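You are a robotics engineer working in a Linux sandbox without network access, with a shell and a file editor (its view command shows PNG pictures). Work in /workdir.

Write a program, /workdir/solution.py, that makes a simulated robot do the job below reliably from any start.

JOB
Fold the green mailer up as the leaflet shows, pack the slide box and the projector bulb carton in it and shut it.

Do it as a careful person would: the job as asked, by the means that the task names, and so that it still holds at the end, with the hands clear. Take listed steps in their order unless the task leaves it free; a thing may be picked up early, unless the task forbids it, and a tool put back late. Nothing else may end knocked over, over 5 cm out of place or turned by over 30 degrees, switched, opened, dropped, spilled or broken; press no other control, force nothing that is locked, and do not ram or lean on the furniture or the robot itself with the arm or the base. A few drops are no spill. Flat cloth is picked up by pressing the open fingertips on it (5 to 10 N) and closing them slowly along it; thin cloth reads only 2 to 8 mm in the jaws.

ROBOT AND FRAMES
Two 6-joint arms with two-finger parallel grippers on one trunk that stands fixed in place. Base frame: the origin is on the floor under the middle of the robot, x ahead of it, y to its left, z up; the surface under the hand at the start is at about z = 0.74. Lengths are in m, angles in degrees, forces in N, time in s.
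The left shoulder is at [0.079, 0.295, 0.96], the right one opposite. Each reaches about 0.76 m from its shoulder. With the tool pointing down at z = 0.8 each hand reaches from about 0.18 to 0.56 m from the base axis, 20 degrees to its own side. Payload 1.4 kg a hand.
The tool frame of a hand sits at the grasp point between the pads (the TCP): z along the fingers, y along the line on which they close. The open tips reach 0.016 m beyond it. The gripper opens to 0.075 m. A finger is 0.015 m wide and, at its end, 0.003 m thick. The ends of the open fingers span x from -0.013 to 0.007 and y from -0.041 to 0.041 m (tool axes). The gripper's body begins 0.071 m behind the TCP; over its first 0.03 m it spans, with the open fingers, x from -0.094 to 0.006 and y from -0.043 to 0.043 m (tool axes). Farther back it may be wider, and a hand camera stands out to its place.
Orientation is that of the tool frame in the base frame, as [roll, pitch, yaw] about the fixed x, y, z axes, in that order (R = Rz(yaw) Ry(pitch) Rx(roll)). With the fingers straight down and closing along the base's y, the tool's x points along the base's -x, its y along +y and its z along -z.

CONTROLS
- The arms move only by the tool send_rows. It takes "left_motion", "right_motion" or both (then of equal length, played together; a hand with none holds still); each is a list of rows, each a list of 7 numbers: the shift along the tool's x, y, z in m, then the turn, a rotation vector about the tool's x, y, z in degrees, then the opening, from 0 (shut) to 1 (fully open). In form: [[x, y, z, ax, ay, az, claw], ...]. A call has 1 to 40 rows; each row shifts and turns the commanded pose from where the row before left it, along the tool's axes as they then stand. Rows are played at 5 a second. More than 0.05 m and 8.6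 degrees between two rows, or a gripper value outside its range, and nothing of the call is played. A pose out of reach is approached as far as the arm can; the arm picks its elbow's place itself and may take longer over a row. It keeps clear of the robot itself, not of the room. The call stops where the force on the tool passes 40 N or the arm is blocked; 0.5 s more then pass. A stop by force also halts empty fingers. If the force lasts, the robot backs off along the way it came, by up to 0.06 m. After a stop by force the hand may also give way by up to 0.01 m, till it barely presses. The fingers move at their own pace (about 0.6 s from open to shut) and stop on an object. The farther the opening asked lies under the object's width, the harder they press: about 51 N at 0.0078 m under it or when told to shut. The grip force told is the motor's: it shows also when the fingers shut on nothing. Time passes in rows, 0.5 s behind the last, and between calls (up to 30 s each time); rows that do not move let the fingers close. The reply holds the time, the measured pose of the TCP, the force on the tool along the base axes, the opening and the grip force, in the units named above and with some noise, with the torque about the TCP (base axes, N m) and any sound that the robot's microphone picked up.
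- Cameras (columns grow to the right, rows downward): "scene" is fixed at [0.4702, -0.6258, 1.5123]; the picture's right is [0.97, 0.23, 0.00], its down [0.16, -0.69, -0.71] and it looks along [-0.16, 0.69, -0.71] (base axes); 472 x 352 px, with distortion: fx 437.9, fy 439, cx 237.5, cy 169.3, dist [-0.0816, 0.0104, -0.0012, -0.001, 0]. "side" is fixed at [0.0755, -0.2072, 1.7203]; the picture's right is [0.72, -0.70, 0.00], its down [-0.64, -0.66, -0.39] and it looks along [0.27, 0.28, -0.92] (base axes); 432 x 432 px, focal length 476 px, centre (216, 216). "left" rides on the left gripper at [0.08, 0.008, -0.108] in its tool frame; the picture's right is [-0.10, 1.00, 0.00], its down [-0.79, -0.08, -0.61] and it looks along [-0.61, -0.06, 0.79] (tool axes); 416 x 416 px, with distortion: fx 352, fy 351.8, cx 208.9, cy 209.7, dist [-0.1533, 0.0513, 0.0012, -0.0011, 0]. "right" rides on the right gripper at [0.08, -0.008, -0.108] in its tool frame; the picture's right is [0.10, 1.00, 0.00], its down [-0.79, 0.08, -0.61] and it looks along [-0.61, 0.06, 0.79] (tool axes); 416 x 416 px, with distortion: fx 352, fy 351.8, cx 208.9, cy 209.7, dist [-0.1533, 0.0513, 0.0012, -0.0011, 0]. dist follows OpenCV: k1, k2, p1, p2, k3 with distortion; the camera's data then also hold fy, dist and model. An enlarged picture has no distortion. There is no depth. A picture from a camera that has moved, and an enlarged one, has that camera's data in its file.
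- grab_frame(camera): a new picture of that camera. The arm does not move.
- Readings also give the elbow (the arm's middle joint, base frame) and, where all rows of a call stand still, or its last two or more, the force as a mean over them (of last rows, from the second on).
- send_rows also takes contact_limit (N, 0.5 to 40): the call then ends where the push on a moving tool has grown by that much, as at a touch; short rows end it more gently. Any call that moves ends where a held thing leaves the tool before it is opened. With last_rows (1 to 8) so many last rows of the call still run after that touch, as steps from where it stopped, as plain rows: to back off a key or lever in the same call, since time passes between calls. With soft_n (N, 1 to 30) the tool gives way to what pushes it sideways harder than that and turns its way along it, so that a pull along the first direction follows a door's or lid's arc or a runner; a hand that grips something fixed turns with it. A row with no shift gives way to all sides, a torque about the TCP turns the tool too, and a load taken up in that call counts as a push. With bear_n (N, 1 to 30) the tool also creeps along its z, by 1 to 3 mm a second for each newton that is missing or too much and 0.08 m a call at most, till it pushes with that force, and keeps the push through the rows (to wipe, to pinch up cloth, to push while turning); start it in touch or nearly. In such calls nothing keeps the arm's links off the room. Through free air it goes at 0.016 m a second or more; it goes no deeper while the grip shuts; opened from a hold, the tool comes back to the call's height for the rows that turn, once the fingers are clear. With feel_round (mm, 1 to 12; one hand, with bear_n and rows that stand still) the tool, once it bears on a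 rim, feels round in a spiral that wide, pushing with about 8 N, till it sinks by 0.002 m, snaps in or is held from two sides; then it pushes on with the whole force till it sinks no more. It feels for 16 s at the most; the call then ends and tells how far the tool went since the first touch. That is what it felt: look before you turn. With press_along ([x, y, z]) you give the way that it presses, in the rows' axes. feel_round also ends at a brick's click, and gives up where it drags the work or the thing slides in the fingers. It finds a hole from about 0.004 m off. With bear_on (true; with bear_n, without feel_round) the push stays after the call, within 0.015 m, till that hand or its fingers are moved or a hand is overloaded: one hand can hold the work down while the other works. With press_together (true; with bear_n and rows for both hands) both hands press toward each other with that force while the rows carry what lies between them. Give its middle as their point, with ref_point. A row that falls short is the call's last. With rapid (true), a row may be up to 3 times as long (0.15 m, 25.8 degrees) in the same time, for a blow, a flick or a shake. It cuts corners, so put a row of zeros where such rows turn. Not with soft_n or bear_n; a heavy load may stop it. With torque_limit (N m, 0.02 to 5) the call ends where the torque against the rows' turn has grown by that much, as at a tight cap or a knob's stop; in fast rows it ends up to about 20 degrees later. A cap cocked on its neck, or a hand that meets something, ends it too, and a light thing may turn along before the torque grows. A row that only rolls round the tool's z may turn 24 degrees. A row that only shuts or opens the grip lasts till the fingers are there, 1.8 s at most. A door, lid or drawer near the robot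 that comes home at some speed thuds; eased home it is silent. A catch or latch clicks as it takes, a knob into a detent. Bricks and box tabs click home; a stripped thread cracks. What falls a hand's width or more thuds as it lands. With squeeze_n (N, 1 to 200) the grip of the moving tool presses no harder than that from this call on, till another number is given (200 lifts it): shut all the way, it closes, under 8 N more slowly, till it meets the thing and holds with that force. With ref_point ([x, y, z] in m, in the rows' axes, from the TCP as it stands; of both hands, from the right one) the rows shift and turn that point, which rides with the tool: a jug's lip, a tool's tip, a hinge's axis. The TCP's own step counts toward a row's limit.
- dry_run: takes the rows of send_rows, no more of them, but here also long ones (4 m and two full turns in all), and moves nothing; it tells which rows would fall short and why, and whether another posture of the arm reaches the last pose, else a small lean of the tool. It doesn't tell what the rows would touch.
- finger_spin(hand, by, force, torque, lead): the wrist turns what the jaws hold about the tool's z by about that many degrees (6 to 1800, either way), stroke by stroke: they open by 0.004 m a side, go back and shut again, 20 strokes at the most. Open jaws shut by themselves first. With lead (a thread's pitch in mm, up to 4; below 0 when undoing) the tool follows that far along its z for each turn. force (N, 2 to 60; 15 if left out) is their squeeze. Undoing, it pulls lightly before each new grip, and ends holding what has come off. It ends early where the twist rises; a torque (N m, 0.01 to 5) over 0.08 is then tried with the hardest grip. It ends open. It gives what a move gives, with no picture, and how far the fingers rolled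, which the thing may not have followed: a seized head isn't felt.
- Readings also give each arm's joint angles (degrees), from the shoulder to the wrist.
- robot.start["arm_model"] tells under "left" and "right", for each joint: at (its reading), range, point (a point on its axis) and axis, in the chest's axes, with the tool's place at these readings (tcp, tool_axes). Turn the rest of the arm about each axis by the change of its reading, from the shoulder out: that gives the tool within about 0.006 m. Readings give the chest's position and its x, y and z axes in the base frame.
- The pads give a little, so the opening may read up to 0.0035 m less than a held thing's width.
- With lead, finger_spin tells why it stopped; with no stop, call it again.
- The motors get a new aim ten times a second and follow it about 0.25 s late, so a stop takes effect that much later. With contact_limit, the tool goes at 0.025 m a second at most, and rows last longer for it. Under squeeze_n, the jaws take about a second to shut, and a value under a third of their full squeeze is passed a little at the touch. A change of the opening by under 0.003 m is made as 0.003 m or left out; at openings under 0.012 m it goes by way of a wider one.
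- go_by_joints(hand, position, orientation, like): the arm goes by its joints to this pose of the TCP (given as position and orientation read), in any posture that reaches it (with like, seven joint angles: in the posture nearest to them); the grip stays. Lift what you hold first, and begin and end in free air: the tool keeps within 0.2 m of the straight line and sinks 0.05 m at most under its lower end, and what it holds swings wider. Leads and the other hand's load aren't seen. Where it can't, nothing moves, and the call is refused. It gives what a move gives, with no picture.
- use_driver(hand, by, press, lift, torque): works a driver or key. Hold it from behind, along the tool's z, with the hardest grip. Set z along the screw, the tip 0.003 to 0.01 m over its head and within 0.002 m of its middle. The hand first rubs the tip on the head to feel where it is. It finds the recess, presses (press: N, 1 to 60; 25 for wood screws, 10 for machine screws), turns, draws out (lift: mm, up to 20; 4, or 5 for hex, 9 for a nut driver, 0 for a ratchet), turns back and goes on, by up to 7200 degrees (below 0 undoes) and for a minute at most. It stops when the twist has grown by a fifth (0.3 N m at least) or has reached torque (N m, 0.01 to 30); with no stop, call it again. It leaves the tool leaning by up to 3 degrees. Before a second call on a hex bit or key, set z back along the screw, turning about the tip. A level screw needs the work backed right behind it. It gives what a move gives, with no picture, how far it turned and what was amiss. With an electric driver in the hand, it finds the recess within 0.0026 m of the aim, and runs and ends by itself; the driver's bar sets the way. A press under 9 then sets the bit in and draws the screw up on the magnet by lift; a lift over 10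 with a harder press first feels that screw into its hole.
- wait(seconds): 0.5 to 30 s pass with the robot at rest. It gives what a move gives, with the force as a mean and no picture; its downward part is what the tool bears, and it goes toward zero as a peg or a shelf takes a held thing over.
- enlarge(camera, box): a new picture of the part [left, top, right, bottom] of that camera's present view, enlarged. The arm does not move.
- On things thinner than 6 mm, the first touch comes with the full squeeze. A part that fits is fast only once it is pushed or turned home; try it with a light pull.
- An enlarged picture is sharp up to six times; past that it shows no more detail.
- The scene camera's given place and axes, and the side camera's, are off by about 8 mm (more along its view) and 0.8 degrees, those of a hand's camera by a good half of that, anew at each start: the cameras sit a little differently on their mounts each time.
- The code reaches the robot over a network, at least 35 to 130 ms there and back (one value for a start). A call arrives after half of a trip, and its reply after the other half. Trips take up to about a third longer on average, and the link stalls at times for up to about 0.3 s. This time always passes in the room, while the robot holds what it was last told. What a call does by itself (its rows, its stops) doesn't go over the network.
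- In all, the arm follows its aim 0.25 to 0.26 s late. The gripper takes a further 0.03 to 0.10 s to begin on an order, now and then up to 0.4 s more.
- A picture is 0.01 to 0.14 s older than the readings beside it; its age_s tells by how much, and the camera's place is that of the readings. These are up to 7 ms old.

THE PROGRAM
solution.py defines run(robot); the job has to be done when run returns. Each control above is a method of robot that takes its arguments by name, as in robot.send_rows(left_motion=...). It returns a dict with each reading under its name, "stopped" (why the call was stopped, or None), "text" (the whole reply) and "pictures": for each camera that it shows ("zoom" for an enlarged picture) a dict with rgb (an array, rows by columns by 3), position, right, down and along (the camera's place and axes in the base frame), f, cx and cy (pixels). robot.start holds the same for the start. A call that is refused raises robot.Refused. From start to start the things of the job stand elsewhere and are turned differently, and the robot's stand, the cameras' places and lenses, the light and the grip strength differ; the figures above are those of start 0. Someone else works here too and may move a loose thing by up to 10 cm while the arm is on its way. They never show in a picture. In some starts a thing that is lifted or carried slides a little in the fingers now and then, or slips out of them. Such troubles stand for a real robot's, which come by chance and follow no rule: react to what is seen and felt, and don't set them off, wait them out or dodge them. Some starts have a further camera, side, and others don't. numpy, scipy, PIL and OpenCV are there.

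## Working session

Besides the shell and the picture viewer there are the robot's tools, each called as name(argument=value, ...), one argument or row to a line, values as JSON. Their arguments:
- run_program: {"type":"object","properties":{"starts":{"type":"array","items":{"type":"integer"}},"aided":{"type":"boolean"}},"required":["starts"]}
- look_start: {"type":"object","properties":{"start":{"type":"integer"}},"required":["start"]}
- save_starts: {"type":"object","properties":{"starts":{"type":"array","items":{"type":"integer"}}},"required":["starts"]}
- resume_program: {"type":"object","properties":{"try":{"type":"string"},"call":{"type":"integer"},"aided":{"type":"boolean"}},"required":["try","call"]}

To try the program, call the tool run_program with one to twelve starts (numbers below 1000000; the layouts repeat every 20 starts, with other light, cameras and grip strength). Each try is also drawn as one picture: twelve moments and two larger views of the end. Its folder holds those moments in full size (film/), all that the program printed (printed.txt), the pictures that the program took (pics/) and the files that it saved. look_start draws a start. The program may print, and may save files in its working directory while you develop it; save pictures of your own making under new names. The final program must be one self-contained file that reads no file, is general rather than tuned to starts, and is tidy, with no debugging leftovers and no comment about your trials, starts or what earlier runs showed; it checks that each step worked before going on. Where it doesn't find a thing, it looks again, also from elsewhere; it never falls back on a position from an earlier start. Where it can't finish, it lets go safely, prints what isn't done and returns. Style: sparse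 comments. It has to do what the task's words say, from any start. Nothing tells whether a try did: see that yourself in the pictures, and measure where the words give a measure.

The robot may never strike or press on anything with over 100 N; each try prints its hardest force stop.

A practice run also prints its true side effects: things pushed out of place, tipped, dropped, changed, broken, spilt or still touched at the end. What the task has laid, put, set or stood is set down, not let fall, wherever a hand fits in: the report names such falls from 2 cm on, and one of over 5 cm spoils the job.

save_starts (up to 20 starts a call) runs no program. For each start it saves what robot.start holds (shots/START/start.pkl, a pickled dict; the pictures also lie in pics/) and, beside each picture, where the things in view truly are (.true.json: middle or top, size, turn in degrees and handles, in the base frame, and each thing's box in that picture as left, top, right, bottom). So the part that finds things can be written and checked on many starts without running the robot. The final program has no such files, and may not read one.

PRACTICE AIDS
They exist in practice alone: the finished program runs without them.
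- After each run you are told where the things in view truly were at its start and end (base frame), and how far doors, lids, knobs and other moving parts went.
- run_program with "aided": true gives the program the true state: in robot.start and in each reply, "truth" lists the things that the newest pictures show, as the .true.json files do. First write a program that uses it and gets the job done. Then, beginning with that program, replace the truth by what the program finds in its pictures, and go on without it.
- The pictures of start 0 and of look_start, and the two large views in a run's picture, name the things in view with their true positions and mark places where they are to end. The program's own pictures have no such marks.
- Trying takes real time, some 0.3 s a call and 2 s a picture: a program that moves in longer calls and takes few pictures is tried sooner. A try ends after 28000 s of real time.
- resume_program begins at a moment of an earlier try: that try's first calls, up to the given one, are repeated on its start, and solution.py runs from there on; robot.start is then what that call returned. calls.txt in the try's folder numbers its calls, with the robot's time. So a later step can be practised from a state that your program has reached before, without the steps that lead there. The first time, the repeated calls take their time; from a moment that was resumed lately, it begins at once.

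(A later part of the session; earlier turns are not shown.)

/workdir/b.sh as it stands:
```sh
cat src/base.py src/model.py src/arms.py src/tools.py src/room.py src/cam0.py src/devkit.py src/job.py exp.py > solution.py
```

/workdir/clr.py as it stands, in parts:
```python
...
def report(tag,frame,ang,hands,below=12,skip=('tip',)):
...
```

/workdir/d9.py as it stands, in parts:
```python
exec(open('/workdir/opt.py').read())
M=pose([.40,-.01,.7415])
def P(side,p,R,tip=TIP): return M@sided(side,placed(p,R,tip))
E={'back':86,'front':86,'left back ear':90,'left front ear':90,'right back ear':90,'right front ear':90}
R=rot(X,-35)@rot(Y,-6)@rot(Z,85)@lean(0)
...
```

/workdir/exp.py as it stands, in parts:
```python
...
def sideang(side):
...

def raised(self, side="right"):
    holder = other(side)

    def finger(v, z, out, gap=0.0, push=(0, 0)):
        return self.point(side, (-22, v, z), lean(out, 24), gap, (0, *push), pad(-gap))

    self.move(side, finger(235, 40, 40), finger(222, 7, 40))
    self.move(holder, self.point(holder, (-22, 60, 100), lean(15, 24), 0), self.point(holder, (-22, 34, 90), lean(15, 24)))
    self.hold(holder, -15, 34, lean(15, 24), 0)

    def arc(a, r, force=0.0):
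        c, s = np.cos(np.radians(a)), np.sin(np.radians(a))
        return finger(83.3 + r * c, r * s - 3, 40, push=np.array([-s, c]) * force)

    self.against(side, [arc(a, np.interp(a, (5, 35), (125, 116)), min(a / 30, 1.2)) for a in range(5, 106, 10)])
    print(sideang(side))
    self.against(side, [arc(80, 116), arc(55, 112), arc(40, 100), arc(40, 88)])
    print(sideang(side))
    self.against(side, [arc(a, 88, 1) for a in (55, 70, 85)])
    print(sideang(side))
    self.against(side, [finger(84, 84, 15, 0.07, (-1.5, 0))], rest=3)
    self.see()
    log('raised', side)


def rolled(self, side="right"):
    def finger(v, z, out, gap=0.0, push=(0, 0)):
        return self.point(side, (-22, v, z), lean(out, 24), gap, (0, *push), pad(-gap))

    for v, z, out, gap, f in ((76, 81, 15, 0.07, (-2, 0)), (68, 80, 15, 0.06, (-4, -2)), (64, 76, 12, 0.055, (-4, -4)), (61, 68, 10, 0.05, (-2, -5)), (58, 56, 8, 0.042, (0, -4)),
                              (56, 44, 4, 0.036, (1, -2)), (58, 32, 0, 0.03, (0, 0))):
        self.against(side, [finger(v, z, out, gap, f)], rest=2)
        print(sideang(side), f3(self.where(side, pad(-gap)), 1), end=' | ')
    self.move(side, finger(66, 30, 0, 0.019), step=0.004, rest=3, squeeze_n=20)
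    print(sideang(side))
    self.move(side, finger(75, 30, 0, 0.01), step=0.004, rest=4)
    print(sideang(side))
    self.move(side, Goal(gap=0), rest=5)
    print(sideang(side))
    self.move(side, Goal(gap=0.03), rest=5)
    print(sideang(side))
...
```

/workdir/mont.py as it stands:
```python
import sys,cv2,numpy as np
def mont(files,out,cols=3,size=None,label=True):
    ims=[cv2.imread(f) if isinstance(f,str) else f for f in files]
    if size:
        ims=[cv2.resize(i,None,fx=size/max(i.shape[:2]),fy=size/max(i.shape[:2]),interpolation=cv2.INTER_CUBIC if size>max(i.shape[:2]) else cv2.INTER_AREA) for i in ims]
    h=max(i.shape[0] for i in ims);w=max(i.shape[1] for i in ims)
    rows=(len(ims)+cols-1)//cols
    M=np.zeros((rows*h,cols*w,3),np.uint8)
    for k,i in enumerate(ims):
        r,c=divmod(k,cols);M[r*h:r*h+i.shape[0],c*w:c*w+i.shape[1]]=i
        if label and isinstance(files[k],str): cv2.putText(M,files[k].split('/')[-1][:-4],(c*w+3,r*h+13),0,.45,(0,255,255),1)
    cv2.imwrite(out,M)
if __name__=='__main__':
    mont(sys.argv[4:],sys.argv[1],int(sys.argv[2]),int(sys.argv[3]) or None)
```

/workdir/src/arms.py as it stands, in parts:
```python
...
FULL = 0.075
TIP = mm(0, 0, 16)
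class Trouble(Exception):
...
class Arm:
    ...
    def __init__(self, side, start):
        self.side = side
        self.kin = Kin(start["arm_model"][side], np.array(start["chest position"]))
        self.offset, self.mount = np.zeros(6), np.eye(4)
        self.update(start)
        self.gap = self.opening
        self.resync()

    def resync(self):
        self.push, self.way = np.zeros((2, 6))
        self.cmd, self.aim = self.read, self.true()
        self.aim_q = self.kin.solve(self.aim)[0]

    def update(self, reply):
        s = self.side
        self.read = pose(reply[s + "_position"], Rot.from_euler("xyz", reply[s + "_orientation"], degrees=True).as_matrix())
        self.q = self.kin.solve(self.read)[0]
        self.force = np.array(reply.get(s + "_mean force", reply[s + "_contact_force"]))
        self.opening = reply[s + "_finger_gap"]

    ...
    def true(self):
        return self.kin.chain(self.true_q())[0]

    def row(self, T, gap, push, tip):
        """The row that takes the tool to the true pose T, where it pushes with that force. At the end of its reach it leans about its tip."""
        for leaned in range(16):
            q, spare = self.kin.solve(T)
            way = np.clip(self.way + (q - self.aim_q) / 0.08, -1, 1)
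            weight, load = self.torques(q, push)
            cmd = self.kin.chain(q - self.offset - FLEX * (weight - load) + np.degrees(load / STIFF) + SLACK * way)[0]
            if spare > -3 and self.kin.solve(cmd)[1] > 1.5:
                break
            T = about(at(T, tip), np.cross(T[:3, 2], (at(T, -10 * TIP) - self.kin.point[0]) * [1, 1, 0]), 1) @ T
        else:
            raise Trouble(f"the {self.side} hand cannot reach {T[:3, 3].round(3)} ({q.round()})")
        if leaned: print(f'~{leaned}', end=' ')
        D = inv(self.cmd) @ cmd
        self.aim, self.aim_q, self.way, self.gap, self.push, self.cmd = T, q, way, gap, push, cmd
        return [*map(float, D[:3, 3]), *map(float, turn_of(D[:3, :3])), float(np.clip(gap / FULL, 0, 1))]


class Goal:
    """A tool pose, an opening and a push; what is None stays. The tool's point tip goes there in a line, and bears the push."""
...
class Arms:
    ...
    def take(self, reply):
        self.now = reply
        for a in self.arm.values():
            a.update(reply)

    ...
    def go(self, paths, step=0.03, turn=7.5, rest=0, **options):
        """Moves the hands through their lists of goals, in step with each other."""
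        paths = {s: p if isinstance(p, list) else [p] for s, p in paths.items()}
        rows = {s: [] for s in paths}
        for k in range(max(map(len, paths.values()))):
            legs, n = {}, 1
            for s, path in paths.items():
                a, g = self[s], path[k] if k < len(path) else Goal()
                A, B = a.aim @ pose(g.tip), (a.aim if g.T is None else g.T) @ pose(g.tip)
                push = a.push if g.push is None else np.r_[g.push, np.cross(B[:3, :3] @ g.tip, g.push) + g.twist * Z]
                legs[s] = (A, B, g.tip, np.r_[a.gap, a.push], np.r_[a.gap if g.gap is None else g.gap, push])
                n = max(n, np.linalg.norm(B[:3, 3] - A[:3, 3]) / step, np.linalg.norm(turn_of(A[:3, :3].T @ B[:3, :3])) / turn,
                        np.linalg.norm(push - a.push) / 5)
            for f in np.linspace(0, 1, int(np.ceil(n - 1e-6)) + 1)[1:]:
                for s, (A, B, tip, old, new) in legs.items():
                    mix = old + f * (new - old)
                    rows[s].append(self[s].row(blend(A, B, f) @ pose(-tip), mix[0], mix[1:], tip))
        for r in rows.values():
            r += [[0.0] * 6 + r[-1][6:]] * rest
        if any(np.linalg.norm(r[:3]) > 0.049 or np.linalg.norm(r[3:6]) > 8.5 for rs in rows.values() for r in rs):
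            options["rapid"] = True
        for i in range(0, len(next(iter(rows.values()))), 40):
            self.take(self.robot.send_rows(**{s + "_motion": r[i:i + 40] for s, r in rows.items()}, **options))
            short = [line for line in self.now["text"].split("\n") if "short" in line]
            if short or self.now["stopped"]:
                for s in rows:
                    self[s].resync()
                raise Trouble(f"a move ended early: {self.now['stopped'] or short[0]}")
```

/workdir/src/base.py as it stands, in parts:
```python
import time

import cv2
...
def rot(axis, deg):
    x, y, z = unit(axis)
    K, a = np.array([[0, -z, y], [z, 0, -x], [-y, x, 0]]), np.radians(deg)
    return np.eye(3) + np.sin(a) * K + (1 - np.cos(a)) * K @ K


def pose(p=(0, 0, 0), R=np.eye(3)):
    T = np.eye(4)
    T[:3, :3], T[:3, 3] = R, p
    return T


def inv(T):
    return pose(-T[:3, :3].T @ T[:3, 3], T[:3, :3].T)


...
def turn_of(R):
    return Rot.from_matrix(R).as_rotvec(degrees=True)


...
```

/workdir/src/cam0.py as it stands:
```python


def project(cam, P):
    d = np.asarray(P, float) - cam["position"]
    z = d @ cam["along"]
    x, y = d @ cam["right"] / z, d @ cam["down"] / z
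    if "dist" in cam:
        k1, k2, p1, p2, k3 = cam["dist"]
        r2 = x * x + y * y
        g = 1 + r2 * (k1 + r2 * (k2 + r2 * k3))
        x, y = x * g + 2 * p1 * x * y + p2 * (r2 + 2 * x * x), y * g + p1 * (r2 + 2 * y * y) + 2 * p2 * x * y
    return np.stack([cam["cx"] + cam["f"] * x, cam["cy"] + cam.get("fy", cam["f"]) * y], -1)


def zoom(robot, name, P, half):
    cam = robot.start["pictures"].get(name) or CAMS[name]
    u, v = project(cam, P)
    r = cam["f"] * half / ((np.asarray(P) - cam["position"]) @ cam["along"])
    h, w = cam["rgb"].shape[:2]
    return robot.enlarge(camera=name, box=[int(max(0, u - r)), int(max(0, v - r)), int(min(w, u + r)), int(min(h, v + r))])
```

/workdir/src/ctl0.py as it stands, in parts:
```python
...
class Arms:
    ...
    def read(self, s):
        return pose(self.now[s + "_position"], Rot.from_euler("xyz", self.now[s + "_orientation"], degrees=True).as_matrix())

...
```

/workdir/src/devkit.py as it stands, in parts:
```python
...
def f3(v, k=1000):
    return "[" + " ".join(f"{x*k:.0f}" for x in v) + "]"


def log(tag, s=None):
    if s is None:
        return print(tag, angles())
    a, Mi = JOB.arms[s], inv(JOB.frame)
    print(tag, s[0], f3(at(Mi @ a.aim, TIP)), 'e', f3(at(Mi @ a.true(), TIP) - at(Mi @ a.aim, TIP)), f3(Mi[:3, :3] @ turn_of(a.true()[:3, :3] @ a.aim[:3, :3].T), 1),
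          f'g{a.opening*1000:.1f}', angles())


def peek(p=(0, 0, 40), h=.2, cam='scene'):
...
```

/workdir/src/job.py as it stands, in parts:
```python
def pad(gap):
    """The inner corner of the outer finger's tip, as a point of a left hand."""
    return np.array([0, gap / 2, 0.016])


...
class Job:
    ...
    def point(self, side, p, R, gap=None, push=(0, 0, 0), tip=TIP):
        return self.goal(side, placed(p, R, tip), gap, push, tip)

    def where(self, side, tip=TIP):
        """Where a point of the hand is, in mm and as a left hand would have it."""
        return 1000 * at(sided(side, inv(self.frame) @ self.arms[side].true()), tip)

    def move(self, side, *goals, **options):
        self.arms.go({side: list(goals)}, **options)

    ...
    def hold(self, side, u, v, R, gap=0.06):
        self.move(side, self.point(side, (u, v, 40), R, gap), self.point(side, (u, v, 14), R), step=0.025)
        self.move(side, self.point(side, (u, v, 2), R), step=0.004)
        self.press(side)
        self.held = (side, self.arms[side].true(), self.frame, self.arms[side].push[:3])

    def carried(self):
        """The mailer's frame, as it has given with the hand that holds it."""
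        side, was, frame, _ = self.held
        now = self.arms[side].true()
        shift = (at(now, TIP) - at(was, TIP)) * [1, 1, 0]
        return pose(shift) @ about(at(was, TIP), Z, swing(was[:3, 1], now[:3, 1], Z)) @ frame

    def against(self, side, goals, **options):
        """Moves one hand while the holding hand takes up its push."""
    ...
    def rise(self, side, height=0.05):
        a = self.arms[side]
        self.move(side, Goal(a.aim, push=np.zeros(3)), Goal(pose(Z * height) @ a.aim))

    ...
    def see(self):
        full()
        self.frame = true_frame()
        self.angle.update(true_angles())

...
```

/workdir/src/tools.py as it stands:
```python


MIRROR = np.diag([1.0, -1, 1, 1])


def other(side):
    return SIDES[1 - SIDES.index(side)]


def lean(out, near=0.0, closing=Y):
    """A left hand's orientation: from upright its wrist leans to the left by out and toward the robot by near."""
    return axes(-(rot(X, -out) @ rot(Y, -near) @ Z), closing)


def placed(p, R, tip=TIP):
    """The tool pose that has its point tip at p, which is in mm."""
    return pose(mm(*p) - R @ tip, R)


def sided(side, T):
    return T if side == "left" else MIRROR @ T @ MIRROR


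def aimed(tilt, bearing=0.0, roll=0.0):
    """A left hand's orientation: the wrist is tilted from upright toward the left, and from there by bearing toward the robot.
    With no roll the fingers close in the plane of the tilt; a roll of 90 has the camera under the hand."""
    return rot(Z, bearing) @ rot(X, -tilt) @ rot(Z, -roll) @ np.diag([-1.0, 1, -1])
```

```bash
cd /workdir && cat > d10.py <<'E'
exec(open('/workdir/opt.py').read())
M=pose([.40,-.01,.7415])
def P(side,p,R,tip=TIP): return M@sided(side,placed(p,R,tip))
E={'back':86,'front':86,'left back ear':90,'left front ear':90,'right back ear':90,'right front ear':90}
side='right';h='left'
a=dict(E); a.update(dict(zip([side+' outer',side+' top',side+' inner'],(90,70,110))))
for L,n,yaw in ((35,6,85),(35,6,70),(40,6,85),(30,0,75)):
  R=rot(X,-L)@rot(Y,-n)@rot(Z,yaw)@lean(0)
  for out,near,hz,hu in ((20,22,24,-13),(30,22,30,-13),(38,22,38,-13),(38,28,38,-5)):
    report(str((L,n,yaw,out,near,hz)),M,a,{side:(P(side,(-12,66,67),R),0),h:(P(h,(hu,-72,hz),lean(out,near)),0)},9)
E
python3 d10.py
```

```text
(35, 6, 85, 20, 22, 24) | r q[15, 27, 127, 9, 58, 107] sp11 finger/Rtop:-1 finger/Router:-1 finger/Rinner:1 | l q[47, 43, 96, 11, 93, 43] sp75 finger/Rinner:1 finger/Rtop:2 finger/Rfront ear:5 finger/lid:6 rail/lid:8 finger/Router:8 finger/Rback ear:9 | LR j4/cam:-9
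(35, 6, 85, 30, 22, 30) | r q[15, 27, 127, 9, 58, 107] sp11 finger/Rtop:-1 finger/Router:-1 finger/Rinner:1 | l q[45, 40, 106, -2, 86, 40] sp69 finger/Rinner:3 rail/lid:6 finger/Rtop:6 finger/Rfront ear:7 finger/lid:7 | LR finger/tip:-5
(35, 6, 85, 38, 22, 38) | r q[15, 27, 127, 9, 58, 107] sp11 finger/Rtop:-1 finger/Router:-1 finger/Rinner:1 | l q[43, 38, 112, -12, 81, 38] sp63 finger/Rinner:5 rail/lid:5 finger/lid:8 finger/Rtop:8 finger/Rfront ear:8 | LR finger/tip:-3
(35, 6, 85, 38, 28, 38) | r q[15, 27, 127, 9, 58, 107] sp11 finger/Rtop:-1 finger/Router:-1 finger/Rinner:1 | l q[45, 37, 114, -18, 87, 36] sp61 finger/Rinner:4 finger/Rtop:7 finger/Rfront ear:8 | LR finger/tip:-2
(35, 6, 70, 20, 22, 24) | r q[15, 28, 124, 11, 58, 91] sp27 finger/Rtop:-0 finger/Router:-0 finger/Rinner:1 | l q[47, 43, 96, 11, 93, 43] sp75 finger/Rinner:1 finger/Rtop:2 finger/Rfront ear:5 finger/lid:6 rail/lid:8 finger/Router:8 finger/Rback ear:9 | LR finger/tip:-7
(35, 6, 70, 30, 22, 30) | r q[15, 28, 124, 11, 58, 91] sp27 finger/Rtop:-0 finger/Router:-0 finger/Rinner:1 | l q[45, 40, 106, -2, 86, 40] sp69 finger/Rinner:3 rail/lid:6 finger/Rtop:6 finger/Rfront ear:7 finger/lid:7 | LR finger/tip:-5
(35, 6, 70, 38, 22, 38) | r q[15, 28, 124, 11, 58, 91] sp27 finger/Rtop:-0 finger/Router:-0 finger/Rinner:1 | l q[43, 38, 112, -12, 81, 38] sp63 finger/Rinner:5 rail/lid:5 finger/lid:8 finger/Rtop:8 finger/Rfront ear:8 | LR finger/tip:-2
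(35, 6, 70, 38, 28, 38) | r q[15, 28, 124, 11, 58, 91] sp27 finger/Rtop:-0 finger/Router:-0 finger/Rinner:1 | l q[45, 37, 114, -18, 87, 36] sp61 finger/Rinner:4 finger/Rtop:7 finger/Rfront ear:8 | LR finger/tip:-2
(40, 6, 85, 20, 22, 24) | r q[13, 29, 128, 5, 53, 106] sp12 finger/Rtop:-2 finger/Router:-2 finger/Rinner:1 finger/Rfront ear:8 | l q[47, 43, 96, 11, 93, 43] sp75 finger/Rinner:1 finger/Rtop:2 finger/Rfront ear:5 finger/lid:6 rail/lid:8 finger/Router:8 finger/Rback ear:9 | LR finger/tip:-7
(40, 6, 85, 30, 22, 30) | r q[13, 29, 128, 5, 53, 106] sp12 finger/Rtop:-2 finger/Router:-2 finger/Rinner:1 finger/Rfront ear:8 | l q[45, 40, 106, -2, 86, 40] sp69 finger/Rinner:3 rail/lid:6 finger/Rtop:6 finger/Rfront ear:7 finger/lid:7 | LR finger/tip:-5
(40, 6, 85, 38, 22, 38) | r q[13, 29, 128, 5, 53, 106] sp12 finger/Rtop:-2 finger/Router:-2 finger/Rinner:1 finger/Rfront ear:8 | l q[43, 38, 112, -12, 81, 38] sp63 finger/Rinner:5 rail/lid:5 finger/lid:8 finger/Rtop:8 finger/Rfront ear:8 | LR finger/tip:-2
(40, 6, 85, 38, 28, 38) | r q[13, 29, 128, 5, 53, 106] sp12 finger/Rtop:-2 finger/Router:-2 finger/Rinner:1 finger/Rfront ear:8 | l q[45, 37, 114, -18, 87, 36] sp61 finger/Rinner:4 finger/Rtop:7 finger/Rfront ear:8 | LR finger/tip:-2
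(30, 0, 75, 20, 22, 24) | r q[16, 30, 115, 25, 61, 93] sp25 finger/Rtop:1 finger/Router:1 finger/Rinner:3 | l q[47, 43, 96, 11, 93, 43] sp75 finger/Rinner:1 finger/Rtop:2 finger/Rfront ear:5 finger/lid:6 rail/lid:8 finger/Router:8 finger/Rback ear:9 | LR j4/cam:-15
(30, 0, 75, 30, 22, 30) | r q[16, 30, 115, 25, 61, 93] sp25 finger/Rtop:1 finger/Router:1 finger/Rinner:3 | l q[45, 40, 106, -2, 86, 40] sp69 finger/Rinner:3 rail/lid:6 finger/Rtop:6 finger/Rfront ear:7 finger/lid:7 | LR finger/tip:-6
(30, 0, 75, 38, 22, 38) | r q[16, 30, 115, 25, 61, 93] sp25 finger/Rtop:1 finger/Router:1 finger/Rinner:3 | l q[43, 38, 112, -12, 81, 38] sp63 finger/Rinner:5 rail/lid:5 finger/lid:8 finger/Rtop:8 finger/Rfront ear:8 | LR finger/tip:-2
(30, 0, 75, 38, 28, 38) | r q[16, 30, 115, 25, 61, 93] sp25 finger/Rtop:1 finger/Router:1 finger/Rinner:3 | l q[45, 37, 114, -18, 87, 36] sp61 finger/Rinner:4 finger/Rtop:7 finger/Rfront ear:8 | LR finger/tip:-2
```

```bash
cd /workdir && python3 - <<'E'
s=open('exp.py').read()
i=s.index('def raised(')
s=s[:i]+'''def raised(self, side="right"):
    holder = other(side)
    flat = rot(X, -35) @ rot(Y, -6) @ rot(Z, 72) @ lean(0)

    def finger(v, z, R, push=(0, 0), u=-22):
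        return self.point(side, (u, v, z), R, 0, (0, *push))

    R = lean(40, 24)
    self.move(side, finger(235, 40, R), finger(222, 7, R))
    self.move(holder, self.point(holder, (-22, 60, 100), lean(15, 24), 0), self.point(holder, (-22, 34, 90), lean(15, 24)))
    self.hold(holder, -15, 34, lean(15, 24), 0)

    def arc(a, r, force=0.0, R=R):
        c, s = np.cos(np.radians(a)), np.sin(np.radians(a))
        return finger(83.3 + r * c, r * s - 3, R, np.array([-s, c]) * force)

    self.against(side, [arc(a, np.interp(a, (5, 35), (125, 116)), min(a / 30, 1.2)) for a in range(5, 106, 10)])
    print(sideang(side))
    self.against(side, [arc(80, 116), arc(55, 112), arc(38, 104), arc(34, 92, R=flat)])
    print(sideang(side))
    self.against(side, [arc(a, 88, 1, flat) for a in (55, 70, 85)])
    print(sideang(side))
    for v, z, f in ((74, 81, (-2, 0)), (66, 80, (-4, -2)), (62, 76, (-4, -4)), (62, 71, (-3, -6)), (65, 67, (-2, -8))):
        self.against(side, [finger(v, z, flat, f)], rest=2)
        print(sideang(side), f3(self.where(side), 1), end=' | ')
    self.see()
    log('raised', side)


def rolled(self, side="right"):
    sweeper = other(side)
    self.rise(sweeper, 0.08)
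    print(sideang(side))
    for v, z, out, f in ((-18, 78, 20, (0, 0)), (-24, 55, 25, (0, -1)), (-34, 42, 30, (-1, -1)), (-50, 30, 35, (-2, -1)), (-66, 26, 38, (-3, 0)), (-74, 26, 38, (-4, 0))):
        self.move(sweeper, self.point(sweeper, (-8, v, z), lean(out, 24), 0, (0, *f)), step=0.012, rest=2)
        print(sideang(side), f3(self.where(sweeper), 1), f3(self.where(side), 1), end=' | ')
    peek((0, -80, 50), 0.12)
    for f in (12, 16, 20, 24):
        self.move(side, Goal(push=self.frame[:3, :3] @ (0, 3 if side == "right" else -3, -f)), rest=3)
        print(f, sideang(side), f3(self.where(side), 1), end=' | ')
    self.see()
    log('pressed', side)


Job.rolled, Job.raised, Job.plumb = rolled, raised, plumb
Job.STAGES = Job.STAGES[:-1] + ["plumb", "raised", "rolled"]
'''
open('exp.py','w').write(s)
E
sh b.sh
```

```text
(no output)
```

resume_program(
  try="071_start18",
  call=240,
  aided=true,
)

```text
start 18: the program ran to its end; ended at 431 s after 54 calls; force stops 0; side effects: ml box front is still touched; ml box right roll is still touched; ml box right inner is still touched; picture: runs/076_start18/film.png
truly, at the start (base frame, m): green mailer middle [0.336, -0.103, 0.741], turned -91.0 degrees; slide box middle [0.49, 0.253, 0.749], turned -8.0 degrees; green mailer inside top [0.34, -0.103, 0.743], turned -91.0 degrees; projector bulb carton middle [0.543, -0.367, 0.749], turned -74.0 degrees; pump strainer middle [0.375, 0.65, 0.904], turned -90.0 degrees; pump housing middle [0.384, 0.642, 0.869], turned -90.0 degrees; pump gasket middle [0.375, 0.65, 0.841], turned -90.0 degrees; scrap tray middle [0.45, 0.415, 0.754], turned -90.0 degrees; worn impeller middle [0.27, 0.46, 0.753], turned -90.0 degrees; pump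 motor middle [0.375, 0.65, 0.828], turned -90.0 degrees; knurled panel nut middle [0.26, -0.551, 0.755], turned -90.0 degrees; knurled panel nut middle [0.26, -0.609, 0.755], turned -90.0 degrees; cartridge fuse middle [0.321, -0.58, 0.761], turned -90.0 degrees; cartridge fuse middle [0.369, -0.58, 0.761], turned -90.0 degrees; fuse parts board middle [0.35, -0.58, 0.752], turned -90.0 degrees; main plug middle [0.44, -0.58, 0.772], turned -90.0 degrees
truly, at the end (base frame, m): green mailer middle [0.423, -0.067, 0.742], turned -105.0 degrees; slide box middle [0.461, 0.286, 0.749], turned -1.0 degrees; green mailer inside top [0.426, -0.068, 0.744], turned -105.0 degrees; projector bulb carton middle [0.543, -0.367, 0.749], turned -74.0 degrees; green mailer right inner wall middle [0.407, -0.124, 0.789], turned to 80.3 degrees (shut 90.0, open 0.0); green mailer front wall middle [0.368, -0.052, 0.774], turned to 80.6 degrees (shut 90.0, open 0.0); green mailer right front ear middle [0.368, -0.136, 0.776], turned to 88.5 degrees (shut 90.0, open 0.0); green mailer right wall top middle [0.4, -0.149, 0.808], turned to 56.8 degrees (shut 90.0, open 0.0); green mailer right outer wall middle [0.4, -0.15, 0.774], turned to 86.5 degrees (shut 90.0, open 0.0); green mailer right back ear middle [0.434, -0.154, 0.776], turned to 88.6 degrees (shut 90.0, open 0.0); green mailer back wall middle [0.477, -0.083, 0.775], turned to 81.0 degrees (shut 90.0, open 0.0); green mailer left front ear middle [0.411, 0.018, 0.777], turned to 90.3 degrees (shut 90.0, open 0.0); green mailer left back ear middle [0.477, 0.001, 0.777], turned to 88.5 degrees (shut 90.0, open 0.0); green mailer right lid wing middle [0.464, -0.179, 0.854], turned to 0.1 degrees (shut 90.0, open 0.0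); green mailer lid middle [0.49, -0.087, 0.856], turned to -0.7 degrees (shut 90.0, open 0.0); green mailer left outer wall middle [0.453, 0.045, 0.744], turned to -0.0 degrees (shut 90.0, open 0.0)
truly, parts that move: green mailer left front ear turns from 90 (shut) to 0 (open) degrees: 90.3 at the start, 90.3 to 90.3 on the way, 90.3 at the end; green mailer right inner wall turns from 90 (shut) to 0 (open) degrees: 19.1 at the start, 19.1 to 97.3 on the way, 80.3 at the end; green mailer front wall turns from 90 (shut) to 0 (open) degrees: 84.5 at the start, 80.6 to 84.6 on the way, 80.6 at the end; green mailer left back ear turns from 90 (shut) to 0 (open) degrees: 88.5 at the start, 88.5 to 88.5 on the way, 88.5 at the end; green mailer left outer wall turns from 90 (shut) to 0 (open) degrees: 0.6 at the start, 0 to 0.6 on the way, -0 at the end; green mailer right wall top turns from 90 (shut) to 0 (open) degrees: -0.2 at the start, -0.2 to 69.3 on the way, 56.8 at the end; green mailer left lid wing turns from 90 (shut) to 0 (open) degrees: -1.1 at the start, -1.1 to -1 on the way, -1 at the end; green mailer right lid wing turns from 90 (shut) to 0 (open) degrees: 0.1 at the start, 0.1 to 0.1 on the way, 0.1 at the end
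87 9 36
40 1 21
82 2 21
91 6 27 [-22 72 85] | 92 13 38 [-22 64 81] | 93 17 39 [-22 61 79] | 93 32 39 [-21 59 76] | 81 69 39 [-21 60 68] | raised r [-22 -65 67] e [1 5 1] [1 -1 1] g0.0 ba=79 fr=84 Lbaea=88 Lfrea=90 Rbaea=94 Rfrea=97 Rin=39 Rou=81 Rto=69 | [0.402, -0.028, 0.741] y-3 t0
== raised done at call 266, t=410
81 69 39
81 69 39 [-9 -17 79] [-22 60 68] | 81 63 48 [-10 -21 57] [-22 61 68] | 81 58 58 [-5 -40 53] [-23 64 63] | 84 29 96 [-8 -47 41] [-23 63 65] | 86 48 88 [-10 -64 25] [-23 65 63] | 86 50 88 [-8 -68 22] [-23 65 63] | 12 86 51 87 [-23 65 63] | 16 86 52 86 [-23 65 62] | 20 86 54 84 [-23 66 61] | 24 86 55 82 [-23 67 59] | pressed r [-38 -36 67] e [-1 -3 -8] [-2 -1 0] g0.0 ba=81 fr=81 Lbaea=88 Lfrea=90 li=-1 Rbaea=89 Rfrea=88 Rin=82 Rou=86 Rto=56 | [0.423, -0.067, 0.742] y-15 t1
== rolled done at call 294, t=431
```

```bash
cd /workdir && ls runs/076_start18/pics | tail -22 | tr '\n' ' '; d=runs/076_start18/pics; python3 mont.py v/a.png 3 420 $(ls $d/*zoom.png) $(ls $d/*_left.png | tail -1) $(ls $d/*_right.png | tail -2)
```

```text
328_side.json 328_side.png 330_side.json 330_side.png 331_zoom.json 331_zoom.png 333_side.json 333_side.png 336_side.json 336_side.png 338_side.json 338_side.png 340_side.json 340_side.png 341_side.json 341_side.png 342_left.json 342_left.png 343_right.json 343_right.png 344_zoom.json 344_zoom.png 
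```

View /workdir/v/a.png

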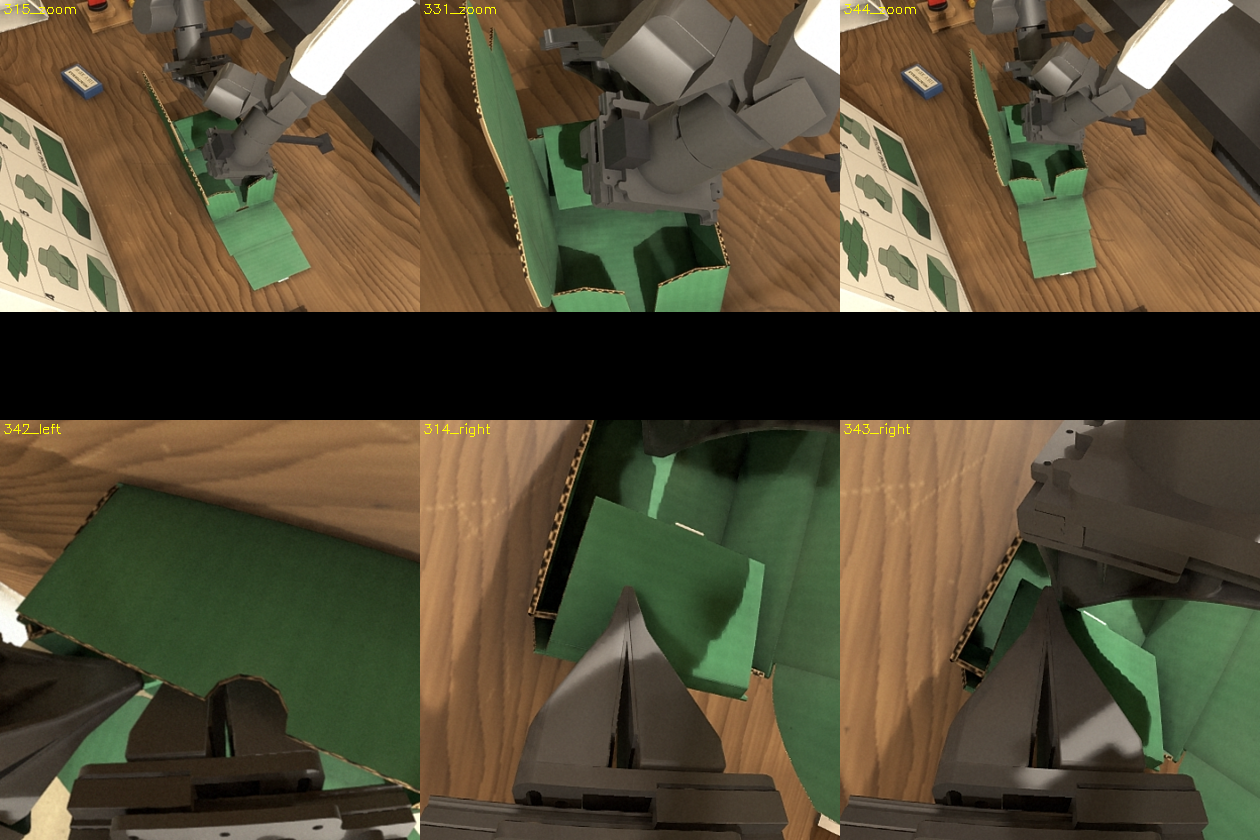

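```bash
cd /workdir && python3 - <<'E'
s=open('exp.py').read()
i=s.index('def raised(')
s=s[:i]+'''def raised(self, side="right"):
    holder = other(side)
    R = lean(42, 24)

    def finger(v, z, gap=0.0, push=(0, 0), which=-1):
        return self.point(side, (-22, v, z), R, gap, (0, *push), pad(which * gap))

    self.move(side, finger(235, 40), finger(222, 7))
    self.move(holder, self.point(holder, (-22, 60, 100), lean(15, 24), 0), self.point(holder, (-22, 34, 90), lean(15, 24)))
    self.hold(holder, -15, 34, lean(15, 24), 0)

    def arc(a, r, force=0.0, gap=0.0):
        c, s = np.cos(np.radians(a)), np.sin(np.radians(a))
        return finger(83.3 + r * c, r * s - 3, gap, np.array([-s, c]) * force)

    self.against(side, [arc(a, np.interp(a, (5, 35), (125, 116)), min(a / 30, 1.2)) for a in range(5, 106, 10)])
    print(sideang(side))
    self.against(side, [arc(80, 116), arc(55, 112), arc(40, 100), arc(40, 88, 0, 0.028)])
    self.against(side, [arc(a, 88, 1, 0.028) for a in (55, 70, 85)])
    print(sideang(side))
    for v, z, g, f in ((92, 63, 0.028, (-2, 0)), (85, 62, 0.028, (-4, -2)), (84, 57, 0.028, (-4, -4)), (84, 51, 0.028, (-3, -6)), (84, 55, 0.022, (-3, -5)), (84, 58, 0.017, (-3, -6)), (84, 60, 0.013, (-3, -8))):
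        self.against(side, [finger(v, z, g, f, 1)], rest=2)
        print(sideang(side), f3(self.where(side, pad(g)), 1), end=' | ')
    self.see()
    log('raised', side)


def rolled(self, side="right"):
    sweeper = other(side)
    self.rise(sweeper, 0.08)
    for v, z, out, f in ((-18, 78, 20, (0, 0)), (-24, 55, 25, (0, -1)), (-34, 42, 30, (-1, -1)), (-50, 30, 32, (-2, -1)), (-66, 26, 32, (-3, 0)), (-74, 26, 32, (-4, 0))):
        self.move(sweeper, self.point(sweeper, (-12, v, z), lean(out, 24), 0, (0, *f)), step=0.012, rest=2)
        print(sideang(side), f3(self.where(sweeper), 1), f3(self.where(side, pad(0.013)), 1), end=' | ')
    peek((0, -80, 50), 0.12)
    for f in (11, 14, 17):
        self.move(side, Goal(push=self.frame[:3, :3] @ (0, 4 if side == "right" else -4, -f)), rest=3)
        print(f, sideang(side), f3(self.where(side, pad(0.013)), 1), end=' | ')
    self.see()
    log('pressed', side)


Job.rolled, Job.raised, Job.plumb = rolled, raised, plumb
Job.STAGES = Job.STAGES[:-1] + ["plumb", "raised", "rolled"]
'''
open('exp.py','w').write(s)
E
sh b.sh
```

```text
(no output)
```

resume_program(
  try="071_start18",
  call=240,
  aided=true,
)

```text
start 18: the program ran to its end; ended at 408 s after 22 calls; force stops 0; side effects: ml box right inner is still touched; picture: runs/077_start18/film.png
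truly, at the start (base frame, m): green mailer middle [0.336, -0.103, 0.741], turned -91.0 degrees; slide box middle [0.49, 0.253, 0.749], turned -8.0 degrees; green mailer inside top [0.34, -0.103, 0.743], turned -91.0 degrees; projector bulb carton middle [0.543, -0.367, 0.749], turned -74.0 degrees; pump strainer middle [0.375, 0.65, 0.904], turned -90.0 degrees; pump housing middle [0.384, 0.642, 0.869], turned -90.0 degrees; pump gasket middle [0.375, 0.65, 0.841], turned -90.0 degrees; scrap tray middle [0.45, 0.415, 0.754], turned -90.0 degrees; worn impeller middle [0.27, 0.46, 0.753], turned -90.0 degrees; pump motor middle [0.375, 0.65, 0.828], turned -90.0 degrees; knurled panel nut middle [0.26, -0.551, 0.755], turned -90.0 degrees; knurled panel nut middle [0.26, -0.609, 0.755], turned -90.0 degrees; cartridge fuse middle [0.321, -0.58, 0.761], turned -90.0 degrees; cartridge fuse middle [0.369, -0.58, 0.761], turned -90.0 degrees; fuse parts board middle [0.35, -0.58, 0.752], turned -90.0 degrees; main plug middle [0.44, -0.58, 0.772], turned -90.0 degrees
truly, at the end (base frame, m): green mailer middle [0.4, -0.022, 0.741], turned -86.0 degrees; slide box middle [0.461, 0.286, 0.749], turned -1.0 degrees; green mailer inside top [0.404, -0.022, 0.743], turned -86.0 degrees; projector bulb carton middle [0.543, -0.367, 0.749], turned -74.0 degrees; green mailer right wall top middle [0.405, -0.106, 0.808], turned to 63.8 degrees (shut 90.0, open 0.0); green mailer right front ear middle [0.372, -0.103, 0.775], turned to 91.2 degrees (shut 90.0, open 0.0); green mailer right inner wall middle [0.403, -0.071, 0.806], turned to 36.5 degrees (shut 90.0, open 0.0); green mailer right outer wall middle [0.405, -0.107, 0.774], turned to 86.8 degrees (shut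 90.0, open 0.0); green mailer front wall middle [0.345, -0.025, 0.773], turned to 84.0 degrees (shut 90.0, open 0.0); green mailer left front ear middle [0.362, 0.056, 0.775], turned to 90.3 degrees (shut 90.0, open 0.0); green mailer left back ear middle [0.429, 0.061, 0.776], turned to 88.5 degrees (shut 90.0, open 0.0); green mailer back wall middle [0.457, -0.018, 0.774], turned to 79.5 degrees (shut 90.0, open 0.0); green mailer right back ear middle [0.439, -0.1, 0.776], turned to 88.7 degrees (shut 90.0, open 0.0); green mailer left outer wall middle [0.392, 0.094, 0.742], turned to 0.3 degrees (shut 90.0, open 0.0); green mailer right lid wing middle [0.478, -0.113, 0.854], turned to 0.1 degrees (shut 90.0, open 0.0); green mailer left wall top middle [0.39, 0.13, 0.742], turned to -0.0 degrees (shut 90.0, open 0.0)
truly, parts that move: green mailer left front ear turns from 90 (shut) to 0 (open) degrees: 90.3 at the start, 90.3 to 90.3 on the way, 90.3 at the end; green mailer right inner wall turns from 90 (shut) to 0 (open) degrees: 19.1 at the start, 19.1 to 39.8 on the way, 36.5 at the end; green mailer front wall turns from 90 (shut) to 0 (open) degrees: 84.5 at the start, 84 to 84.5 on the way, 84 at the end; green mailer left back ear turns from 90 (shut) to 0 (open) degrees: 88.5 at the start, 88.5 to 88.5 on the way, 88.5 at the end; green mailer left outer wall turns from 90 (shut) to 0 (open) degrees: 0.6 at the start, 0.3 to 0.6 on the way, 0.3 at the end; green mailer right wall top turns from 90 (shut) to 0 (open) degrees: -0.2 at the start, -0.2 to 69.8 on the way, 63.8 at the end; green mailer left lid wing turns from 90 (shut) to 0 (open) degrees: -1.1 at the start, -1.1 to -1.1 on the way, -1.1 at the end; green mailer right lid wing turns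 from 90 (shut) to 0 (open) degrees: 0.1 at the start, 0.1 to 0.1 on the way, 0.1 at the end
88 9 35
81 2 21
92 11 33 [-17 89 68] | 93 22 38 [-17 83 66] | 93 36 40 [-17 80 62] | 91 60 40 [-16 79 55] | 90 70 37 [-18 79 57] | TROUBLE a move ended early: stopped in row 2 (right hand): the held thing left the tool; the commanded pose is now the measured one
end ba=80 fr=84 Lbaea=88 Lfrea=90 Rbaea=89 Rfrea=91 Rin=36 Rou=87 Rto=64 | [0.4, -0.022, 0.741] y4 t0
```

```bash
cd /workdir && tail -5 runs/077_start18/calls.txt | cut -c1-400; python3 - <<'E'
s=open('src/arms.py').read()
s=s.replace('''        D = inv(self.cmd) @ cmd
        self.aim, self.aim_q, self.way, self.gap, self.push, self.cmd = T, q, way, gap, push, cmd
        return [*map(float, D[:3, 3]), *map(float, turn_of(D[:3, :3])), float(np.clip(gap / FULL, 0, 1))]
''','''        self.aim, self.aim_q, self.way, self.gap, self.push = T, q, way, gap, push
        return cmd, float(np.clip(gap / FULL, 0, 1))

    def relative(self, orders):
        rows = []
        for cmd, claw in orders:
            D, self.cmd = inv(self.cmd) @ cmd, cmd
            rows.append([*map(float, D[:3, 3]), *map(float, turn_of(D[:3, :3])), claw])
        return rows
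''')
s=s.replace('def row(self, T, gap, push, tip):\n        """The row that','def order(self, T, gap, push, tip):\n        """The command that').replace('self[s].row(','self[s].order(')
i=s.index('        for r in rows.values():\n            r += ')
s=s[:i]+'''        self.play({s: r + r[-1:] * rest for s, r in rows.items()}, **options)

    def play(self, orders, carrying=False, **options):
        """Sends the commands. Card that slips from between the fingers ends a call, which then goes on unless something is carried."""
        done = 0
        while done < len(next(iter(orders.values()))):
            rows = {s + "_motion": self[s].relative(o[done:done + 40]) for s, o in orders.items()}
            long = any(np.linalg.norm(r[:3]) > 0.049 or np.linalg.norm(r[3:6]) > 8.5 for rs in rows.values() for r in rs)
            before = {s: self[s].force for s in orders}
            self.take(self.robot.send_rows(**rows, **options, **({"rapid": True} if long else {})))
            why = self.now["stopped"] or next((line for line in self.now["text"].split("\\n") if "short" in line), None)
            if why and "held thing" in why and not carrying:
                print('SLIP', why[:32], before, {s: self[s].force for s in orders})
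                done += int(re.search(r"row (\\d+)", why)[1])
                for s in orders:
                    self[s].cmd = self[s].read
            elif why:
                for s in orders:
                    self[s].resync()
                raise Trouble(f"a move ended early: {why}")
            else:
                done += 40
'''
open('src/arms.py','w').write(s)
s=open('src/base.py').read()
s=s.replace('import time\n','import re\nimport time\n')
open('src/base.py','w').write(s)
E
sed -i 's/(85, 62, 0.028, (-4, -2)), (84, 57, 0.028, (-4, -4)), (84, 51, 0.028, (-3, -6)), (84, 55, 0.022, (-3, -5)), (84, 58, 0.017, (-3, -6)), (84, 60, 0.013, (-3, -8))/(86, 62, 0.028, (-3, -2)), (85, 57, 0.028, (-3, -4)), (85, 52, 0.028, (-2, -6)), (85, 56, 0.022, (-2, -5)), (85, 58, 0.017, (-2, -6)), (85, 60, 0.013, (-2, -8))/' exp.py; sh b.sh
```

```text
258 404.8 s grab_frame
259 406.1 s send_rows
260 406.2 s grab_frame
261 407.5 s send_rows
262 407.6 s enlarge
```

resume_program(
  try="071_start18",
  call=240,
  aided=true,
)

```text
start 18: the program ran to its end; ended at 429 s after 54 calls; force stops 0; side effects: ml box is still touched; ml box right roll is still touched; ml box right inner is still touched; picture: runs/078_start18/film.png
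truly, at the start (base frame, m): green mailer middle [0.336, -0.103, 0.741], turned -91.0 degrees; slide box middle [0.49, 0.253, 0.749], turned -8.0 degrees; green mailer inside top [0.34, -0.103, 0.743], turned -91.0 degrees; projector bulb carton middle [0.543, -0.367, 0.749], turned -74.0 degrees; pump strainer middle [0.375, 0.65, 0.904], turned -90.0 degrees; pump housing middle [0.384, 0.642, 0.869], turned -90.0 degrees; pump gasket middle [0.375, 0.65, 0.841], turned -90.0 degrees; scrap tray middle [0.45, 0.415, 0.754], turned -90.0 degrees; worn impeller middle [0.27, 0.46, 0.753], turned -90.0 degrees; pump motor middle [0.375, 0.65, 0.828], turned -90.0 degrees; knurled panel nut middle [0.26, -0.551, 0.755], turned -90.0 degrees; knurled panel nut middle [0.26, -0.609, 0.755], turned -90.0 degrees; cartridge fuse middle [0.321, -0.58, 0.761], turned -90.0 degrees; cartridge fuse middle [0.369, -0.58, 0.761], turned -90.0 degrees; fuse parts board middle [0.35, -0.58, 0.752], turned -90.0 degrees; main plug middle [0.44, -0.58, 0.772], turned -90.0 degrees
truly, at the end (base frame, m): green mailer middle [0.413, -0.033, 0.741], turned -98.0 degrees; slide box middle [0.461, 0.286, 0.749], turned -1.0 degrees; green mailer inside top [0.417, -0.034, 0.743], turned -98.0 degrees; projector bulb carton middle [0.543, -0.367, 0.749], turned -74.0 degrees; green mailer right wall top middle [0.401, -0.115, 0.807], turned to 76.9 degrees (shut 90.0, open 0.0); green mailer front wall middle [0.357, -0.025, 0.773], turned to 82.0 degrees (shut 90.0, open 0.0); green mailer right front ear middle [0.368, -0.107, 0.775], turned to 90.3 degrees (shut 90.0, open 0.0); green mailer right inner wall middle [0.405, -0.087, 0.789], turned to 53.7 degrees (shut 90.0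, open 0.0); green mailer right outer wall middle [0.401, -0.117, 0.774], turned to 87.6 degrees (shut 90.0, open 0.0); green mailer right back ear middle [0.436, -0.118, 0.776], turned to 88.8 degrees (shut 90.0, open 0.0); green mailer back wall middle [0.47, -0.041, 0.774], turned to 79.5 degrees (shut 90.0, open 0.0); green mailer left front ear middle [0.391, 0.051, 0.775], turned to 90.3 degrees (shut 90.0, open 0.0); green mailer right lid wing middle [0.471, -0.138, 0.854], turned to 0.1 degrees (shut 90.0, open 0.0); green mailer left back ear middle [0.459, 0.042, 0.776], turned to 88.5 degrees (shut 90.0, open 0.0); green mailer lid middle [0.485, -0.044, 0.854], turned to -0.6 degrees (shut 90.0, open 0.0); green mailer left outer wall middle [0.429, 0.082, 0.742], turned to -0.0 degrees (shut 90.0, open 0.0)
truly, parts that move: green mailer left front ear turns from 90 (shut) to 0 (open) degrees: 90.3 at the start, 90.3 to 90.3 on the way, 90.3 at the end; green mailer right inner wall turns from 90 (shut) to 0 (open) degrees: 19.1 at the start, 19.1 to 54.7 on the way, 53.7 at the end; green mailer front wall turns from 90 (shut) to 0 (open) degrees: 84.5 at the start, 82 to 84.5 on the way, 82 at the end; green mailer left back ear turns from 90 (shut) to 0 (open) degrees: 88.5 at the start, 88.5 to 88.5 on the way, 88.5 at the end; green mailer left outer wall turns from 90 (shut) to 0 (open) degrees: 0.6 at the start, -0 to 0.6 on the way, -0 at the end; green mailer right wall top turns from 90 (shut) to 0 (open) degrees: -0.2 at the start, -0.2 to 77.7 on the way, 76.9 at the end; green mailer left lid wing turns from 90 (shut) to 0 (open) degrees: -1.1 at the start, -1.1 to -1 on the way, -1 at the end; green mailer right lid wing turns from 90 (shut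) to 0 (open) degrees: 0.1 at the start, 0.1 to 0.1 on the way, 0.1 at the end
87 9 36
81 2 21
92 11 32 [-17 90 68] | 92 18 38 [-17 86 66] | 92 36 40 [-17 82 61] | 92 55 39 [-16 81 57] | SLIP stopped in row 3 (right hand): t {'right': array([ 1.54, -0.73,  5.88]), 'left': array([ 0.31,  1.31, 18.82])} {'right': array([1.93, 0.5 , 1.94]), 'left': array([ 0.22,  0.66, 18.96])}
91 47 28['stopped in row 3 (right hand): the held thing left the tool; the commanded pose is now the measured one'] [-12 77 65] | 91 61 28 [-19 78 63] | 91 58 25 [-19 77 65] | raised r [-27 -83 63] e [3 8 6] [1 -1 1] g13.5 ba=79 fr=84 Lbaea=88 Lfrea=90 Rbaea=93 Rfrea=97 Rin=25 Rou=91 Rto=58 | [0.404, -0.024, 0.741] y-2 t0
== raised done at call 269, t=410
90 60 25 [-21 -10 66] [-22 81 65] | 89 71 27 [-23 -12 40] [-25 84 64] | 87 78 32 [-25 -20 25] [-25 85 63] | 87 74 53 [-26 -30 9] [-25 85 63] | 88 76 53 [-23 -35 6] [-25 86 62] | 88 76 55 [-23 -38 6] [-25 88 62] | 11 88 76 54 [-24 88 63] | 14 88 76 54 [-24 88 62] | 17 88 77 54 [-25 89 61] | pressed r [-29 -78 63] e [0 -1 1] [-0 0 -0] g13.0 ba=79 fr=82 Lbaea=88 Lfrea=90 Rbaea=89 Rfrea=90 Rin=54 Rou=88 Rto=77 | [0.413, -0.033, 0.741] y-8 t0
== rolled done at call 294, t=429
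```

```bash
cd /workdir && python3 - <<'E'
s=open('src/arms.py').read()
i=s.index('            if why and "held thing"')
s=s[:i]+'''            if not why:
                done += 40
                continue
            print('STOP', why)
            row = re.search(r"row (\\d+)", why)
            done += int(row[1]) if row else 40
            for s, o in orders.items():
                self[s].cmd = self[s].read if "is now the measured" in why and other(s) + " hand" not in why else o[:done][-1][0]
            if carrying or "held thing" not in why:
                for s in orders:
                    self[s].resync()
                raise Trouble(f"a move ended early: {why}")
'''
s=s.replace('''            before = {s: self[s].force for s in orders}\n''','')
s=s.replace('''        self.gap = self.opening
        self.resync()''','''        self.gap, self.cmd = self.opening, self.read
        self.resync()''').replace('self.cmd, self.aim = self.read, self.true()','self.aim = self.true()')
open('src/arms.py','w').write(s)
E
sh b.sh; grep -rh "stopped in\|short" runs/*/printed.txt | cut -c1-260 | sed 's/[0-9]\+/N/g' | sort | uniq -c | sort -rn | head -12
```

```text
      5 SHORT ["left hand out of reach, approached as far as the arm can: row N (row N: the arm would meet the robot's body; short by N.N m and N.N degrees)"]
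      1 {'stopped': None, 'text': 'left hand would fall short: row N (row N: joint N at its end (N is at the shoulder); short by N.N m and N.N degrees; no clear posture reaches the last pose from here)', 'left hand would fall short': 'row N (row N: joint N at its en
      1 {'stopped': None, 'text': "left hand would fall short: row N, N, N, N, N, N (row N: the arm would meet the robot's body; short by N.N m and N.N degrees; no clear posture reaches the last pose from here)", 'left hand would fall short': "row N, N, N,
      1 left hand would fall short: row N, N, N, N, N, N, N, N, N, N, N, N, N, N, N, N, N, N, N, N (row N: the arm would meet the other arm; short by N.N m and N.N degrees; another posture of the arm reaches the last pose)
      1 left hand would fall short: row N, N, N, N, N, N, N, N, N, N, N, N, N, N, N, N, N, N (row N: joint N at its end (N is at the shoulder); short by N.N m and N.N degrees; no clear posture reaches the last pose from here)
      1 left hand would fall short: row N, N, N, N, N, N, N, N, N, N, N, N, N, N, N, N, N (row N: the arm would meet the other arm; short by N.N m and N.N degrees; another posture of the arm reaches the last pose)
      1 left hand would fall short: row N, N, N, N, N, N, N, N, N, N, N, N, N, N, N, N (row N: joint N at its end (N is at the shoulder); short by N.N m and N.N degrees; no clear posture reaches the last pose from here)
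      1 left hand would fall short: row N, N, N, N, N, N, N, N, N, N, N (row N: the arm would meet the other arm; short by N.N m and N.N degrees; another posture of the arm reaches the last pose)
      1 left hand would fall short: row N, N, N, N, N, N, N (row N: the arm would meet the other arm; short by N.N m and N.N degrees; another posture of the arm reaches the last pose)
      1 TROUBLE a move ended early: stopped in row N (right hand): the force on the tool passed its limit at N N (the readings are from after the stop); the commanded pose is now the measured one
      1 TROUBLE a move ended early: stopped in row N (right hand): the arm was blocked (hand on something outside); the commanded pose is now the measured one
      1 TROUBLE a move ended early: stopped in row N (left hand): the force on the tool passed its limit at N N (the readings are from after the stop); the commanded pose is now the measured one
```

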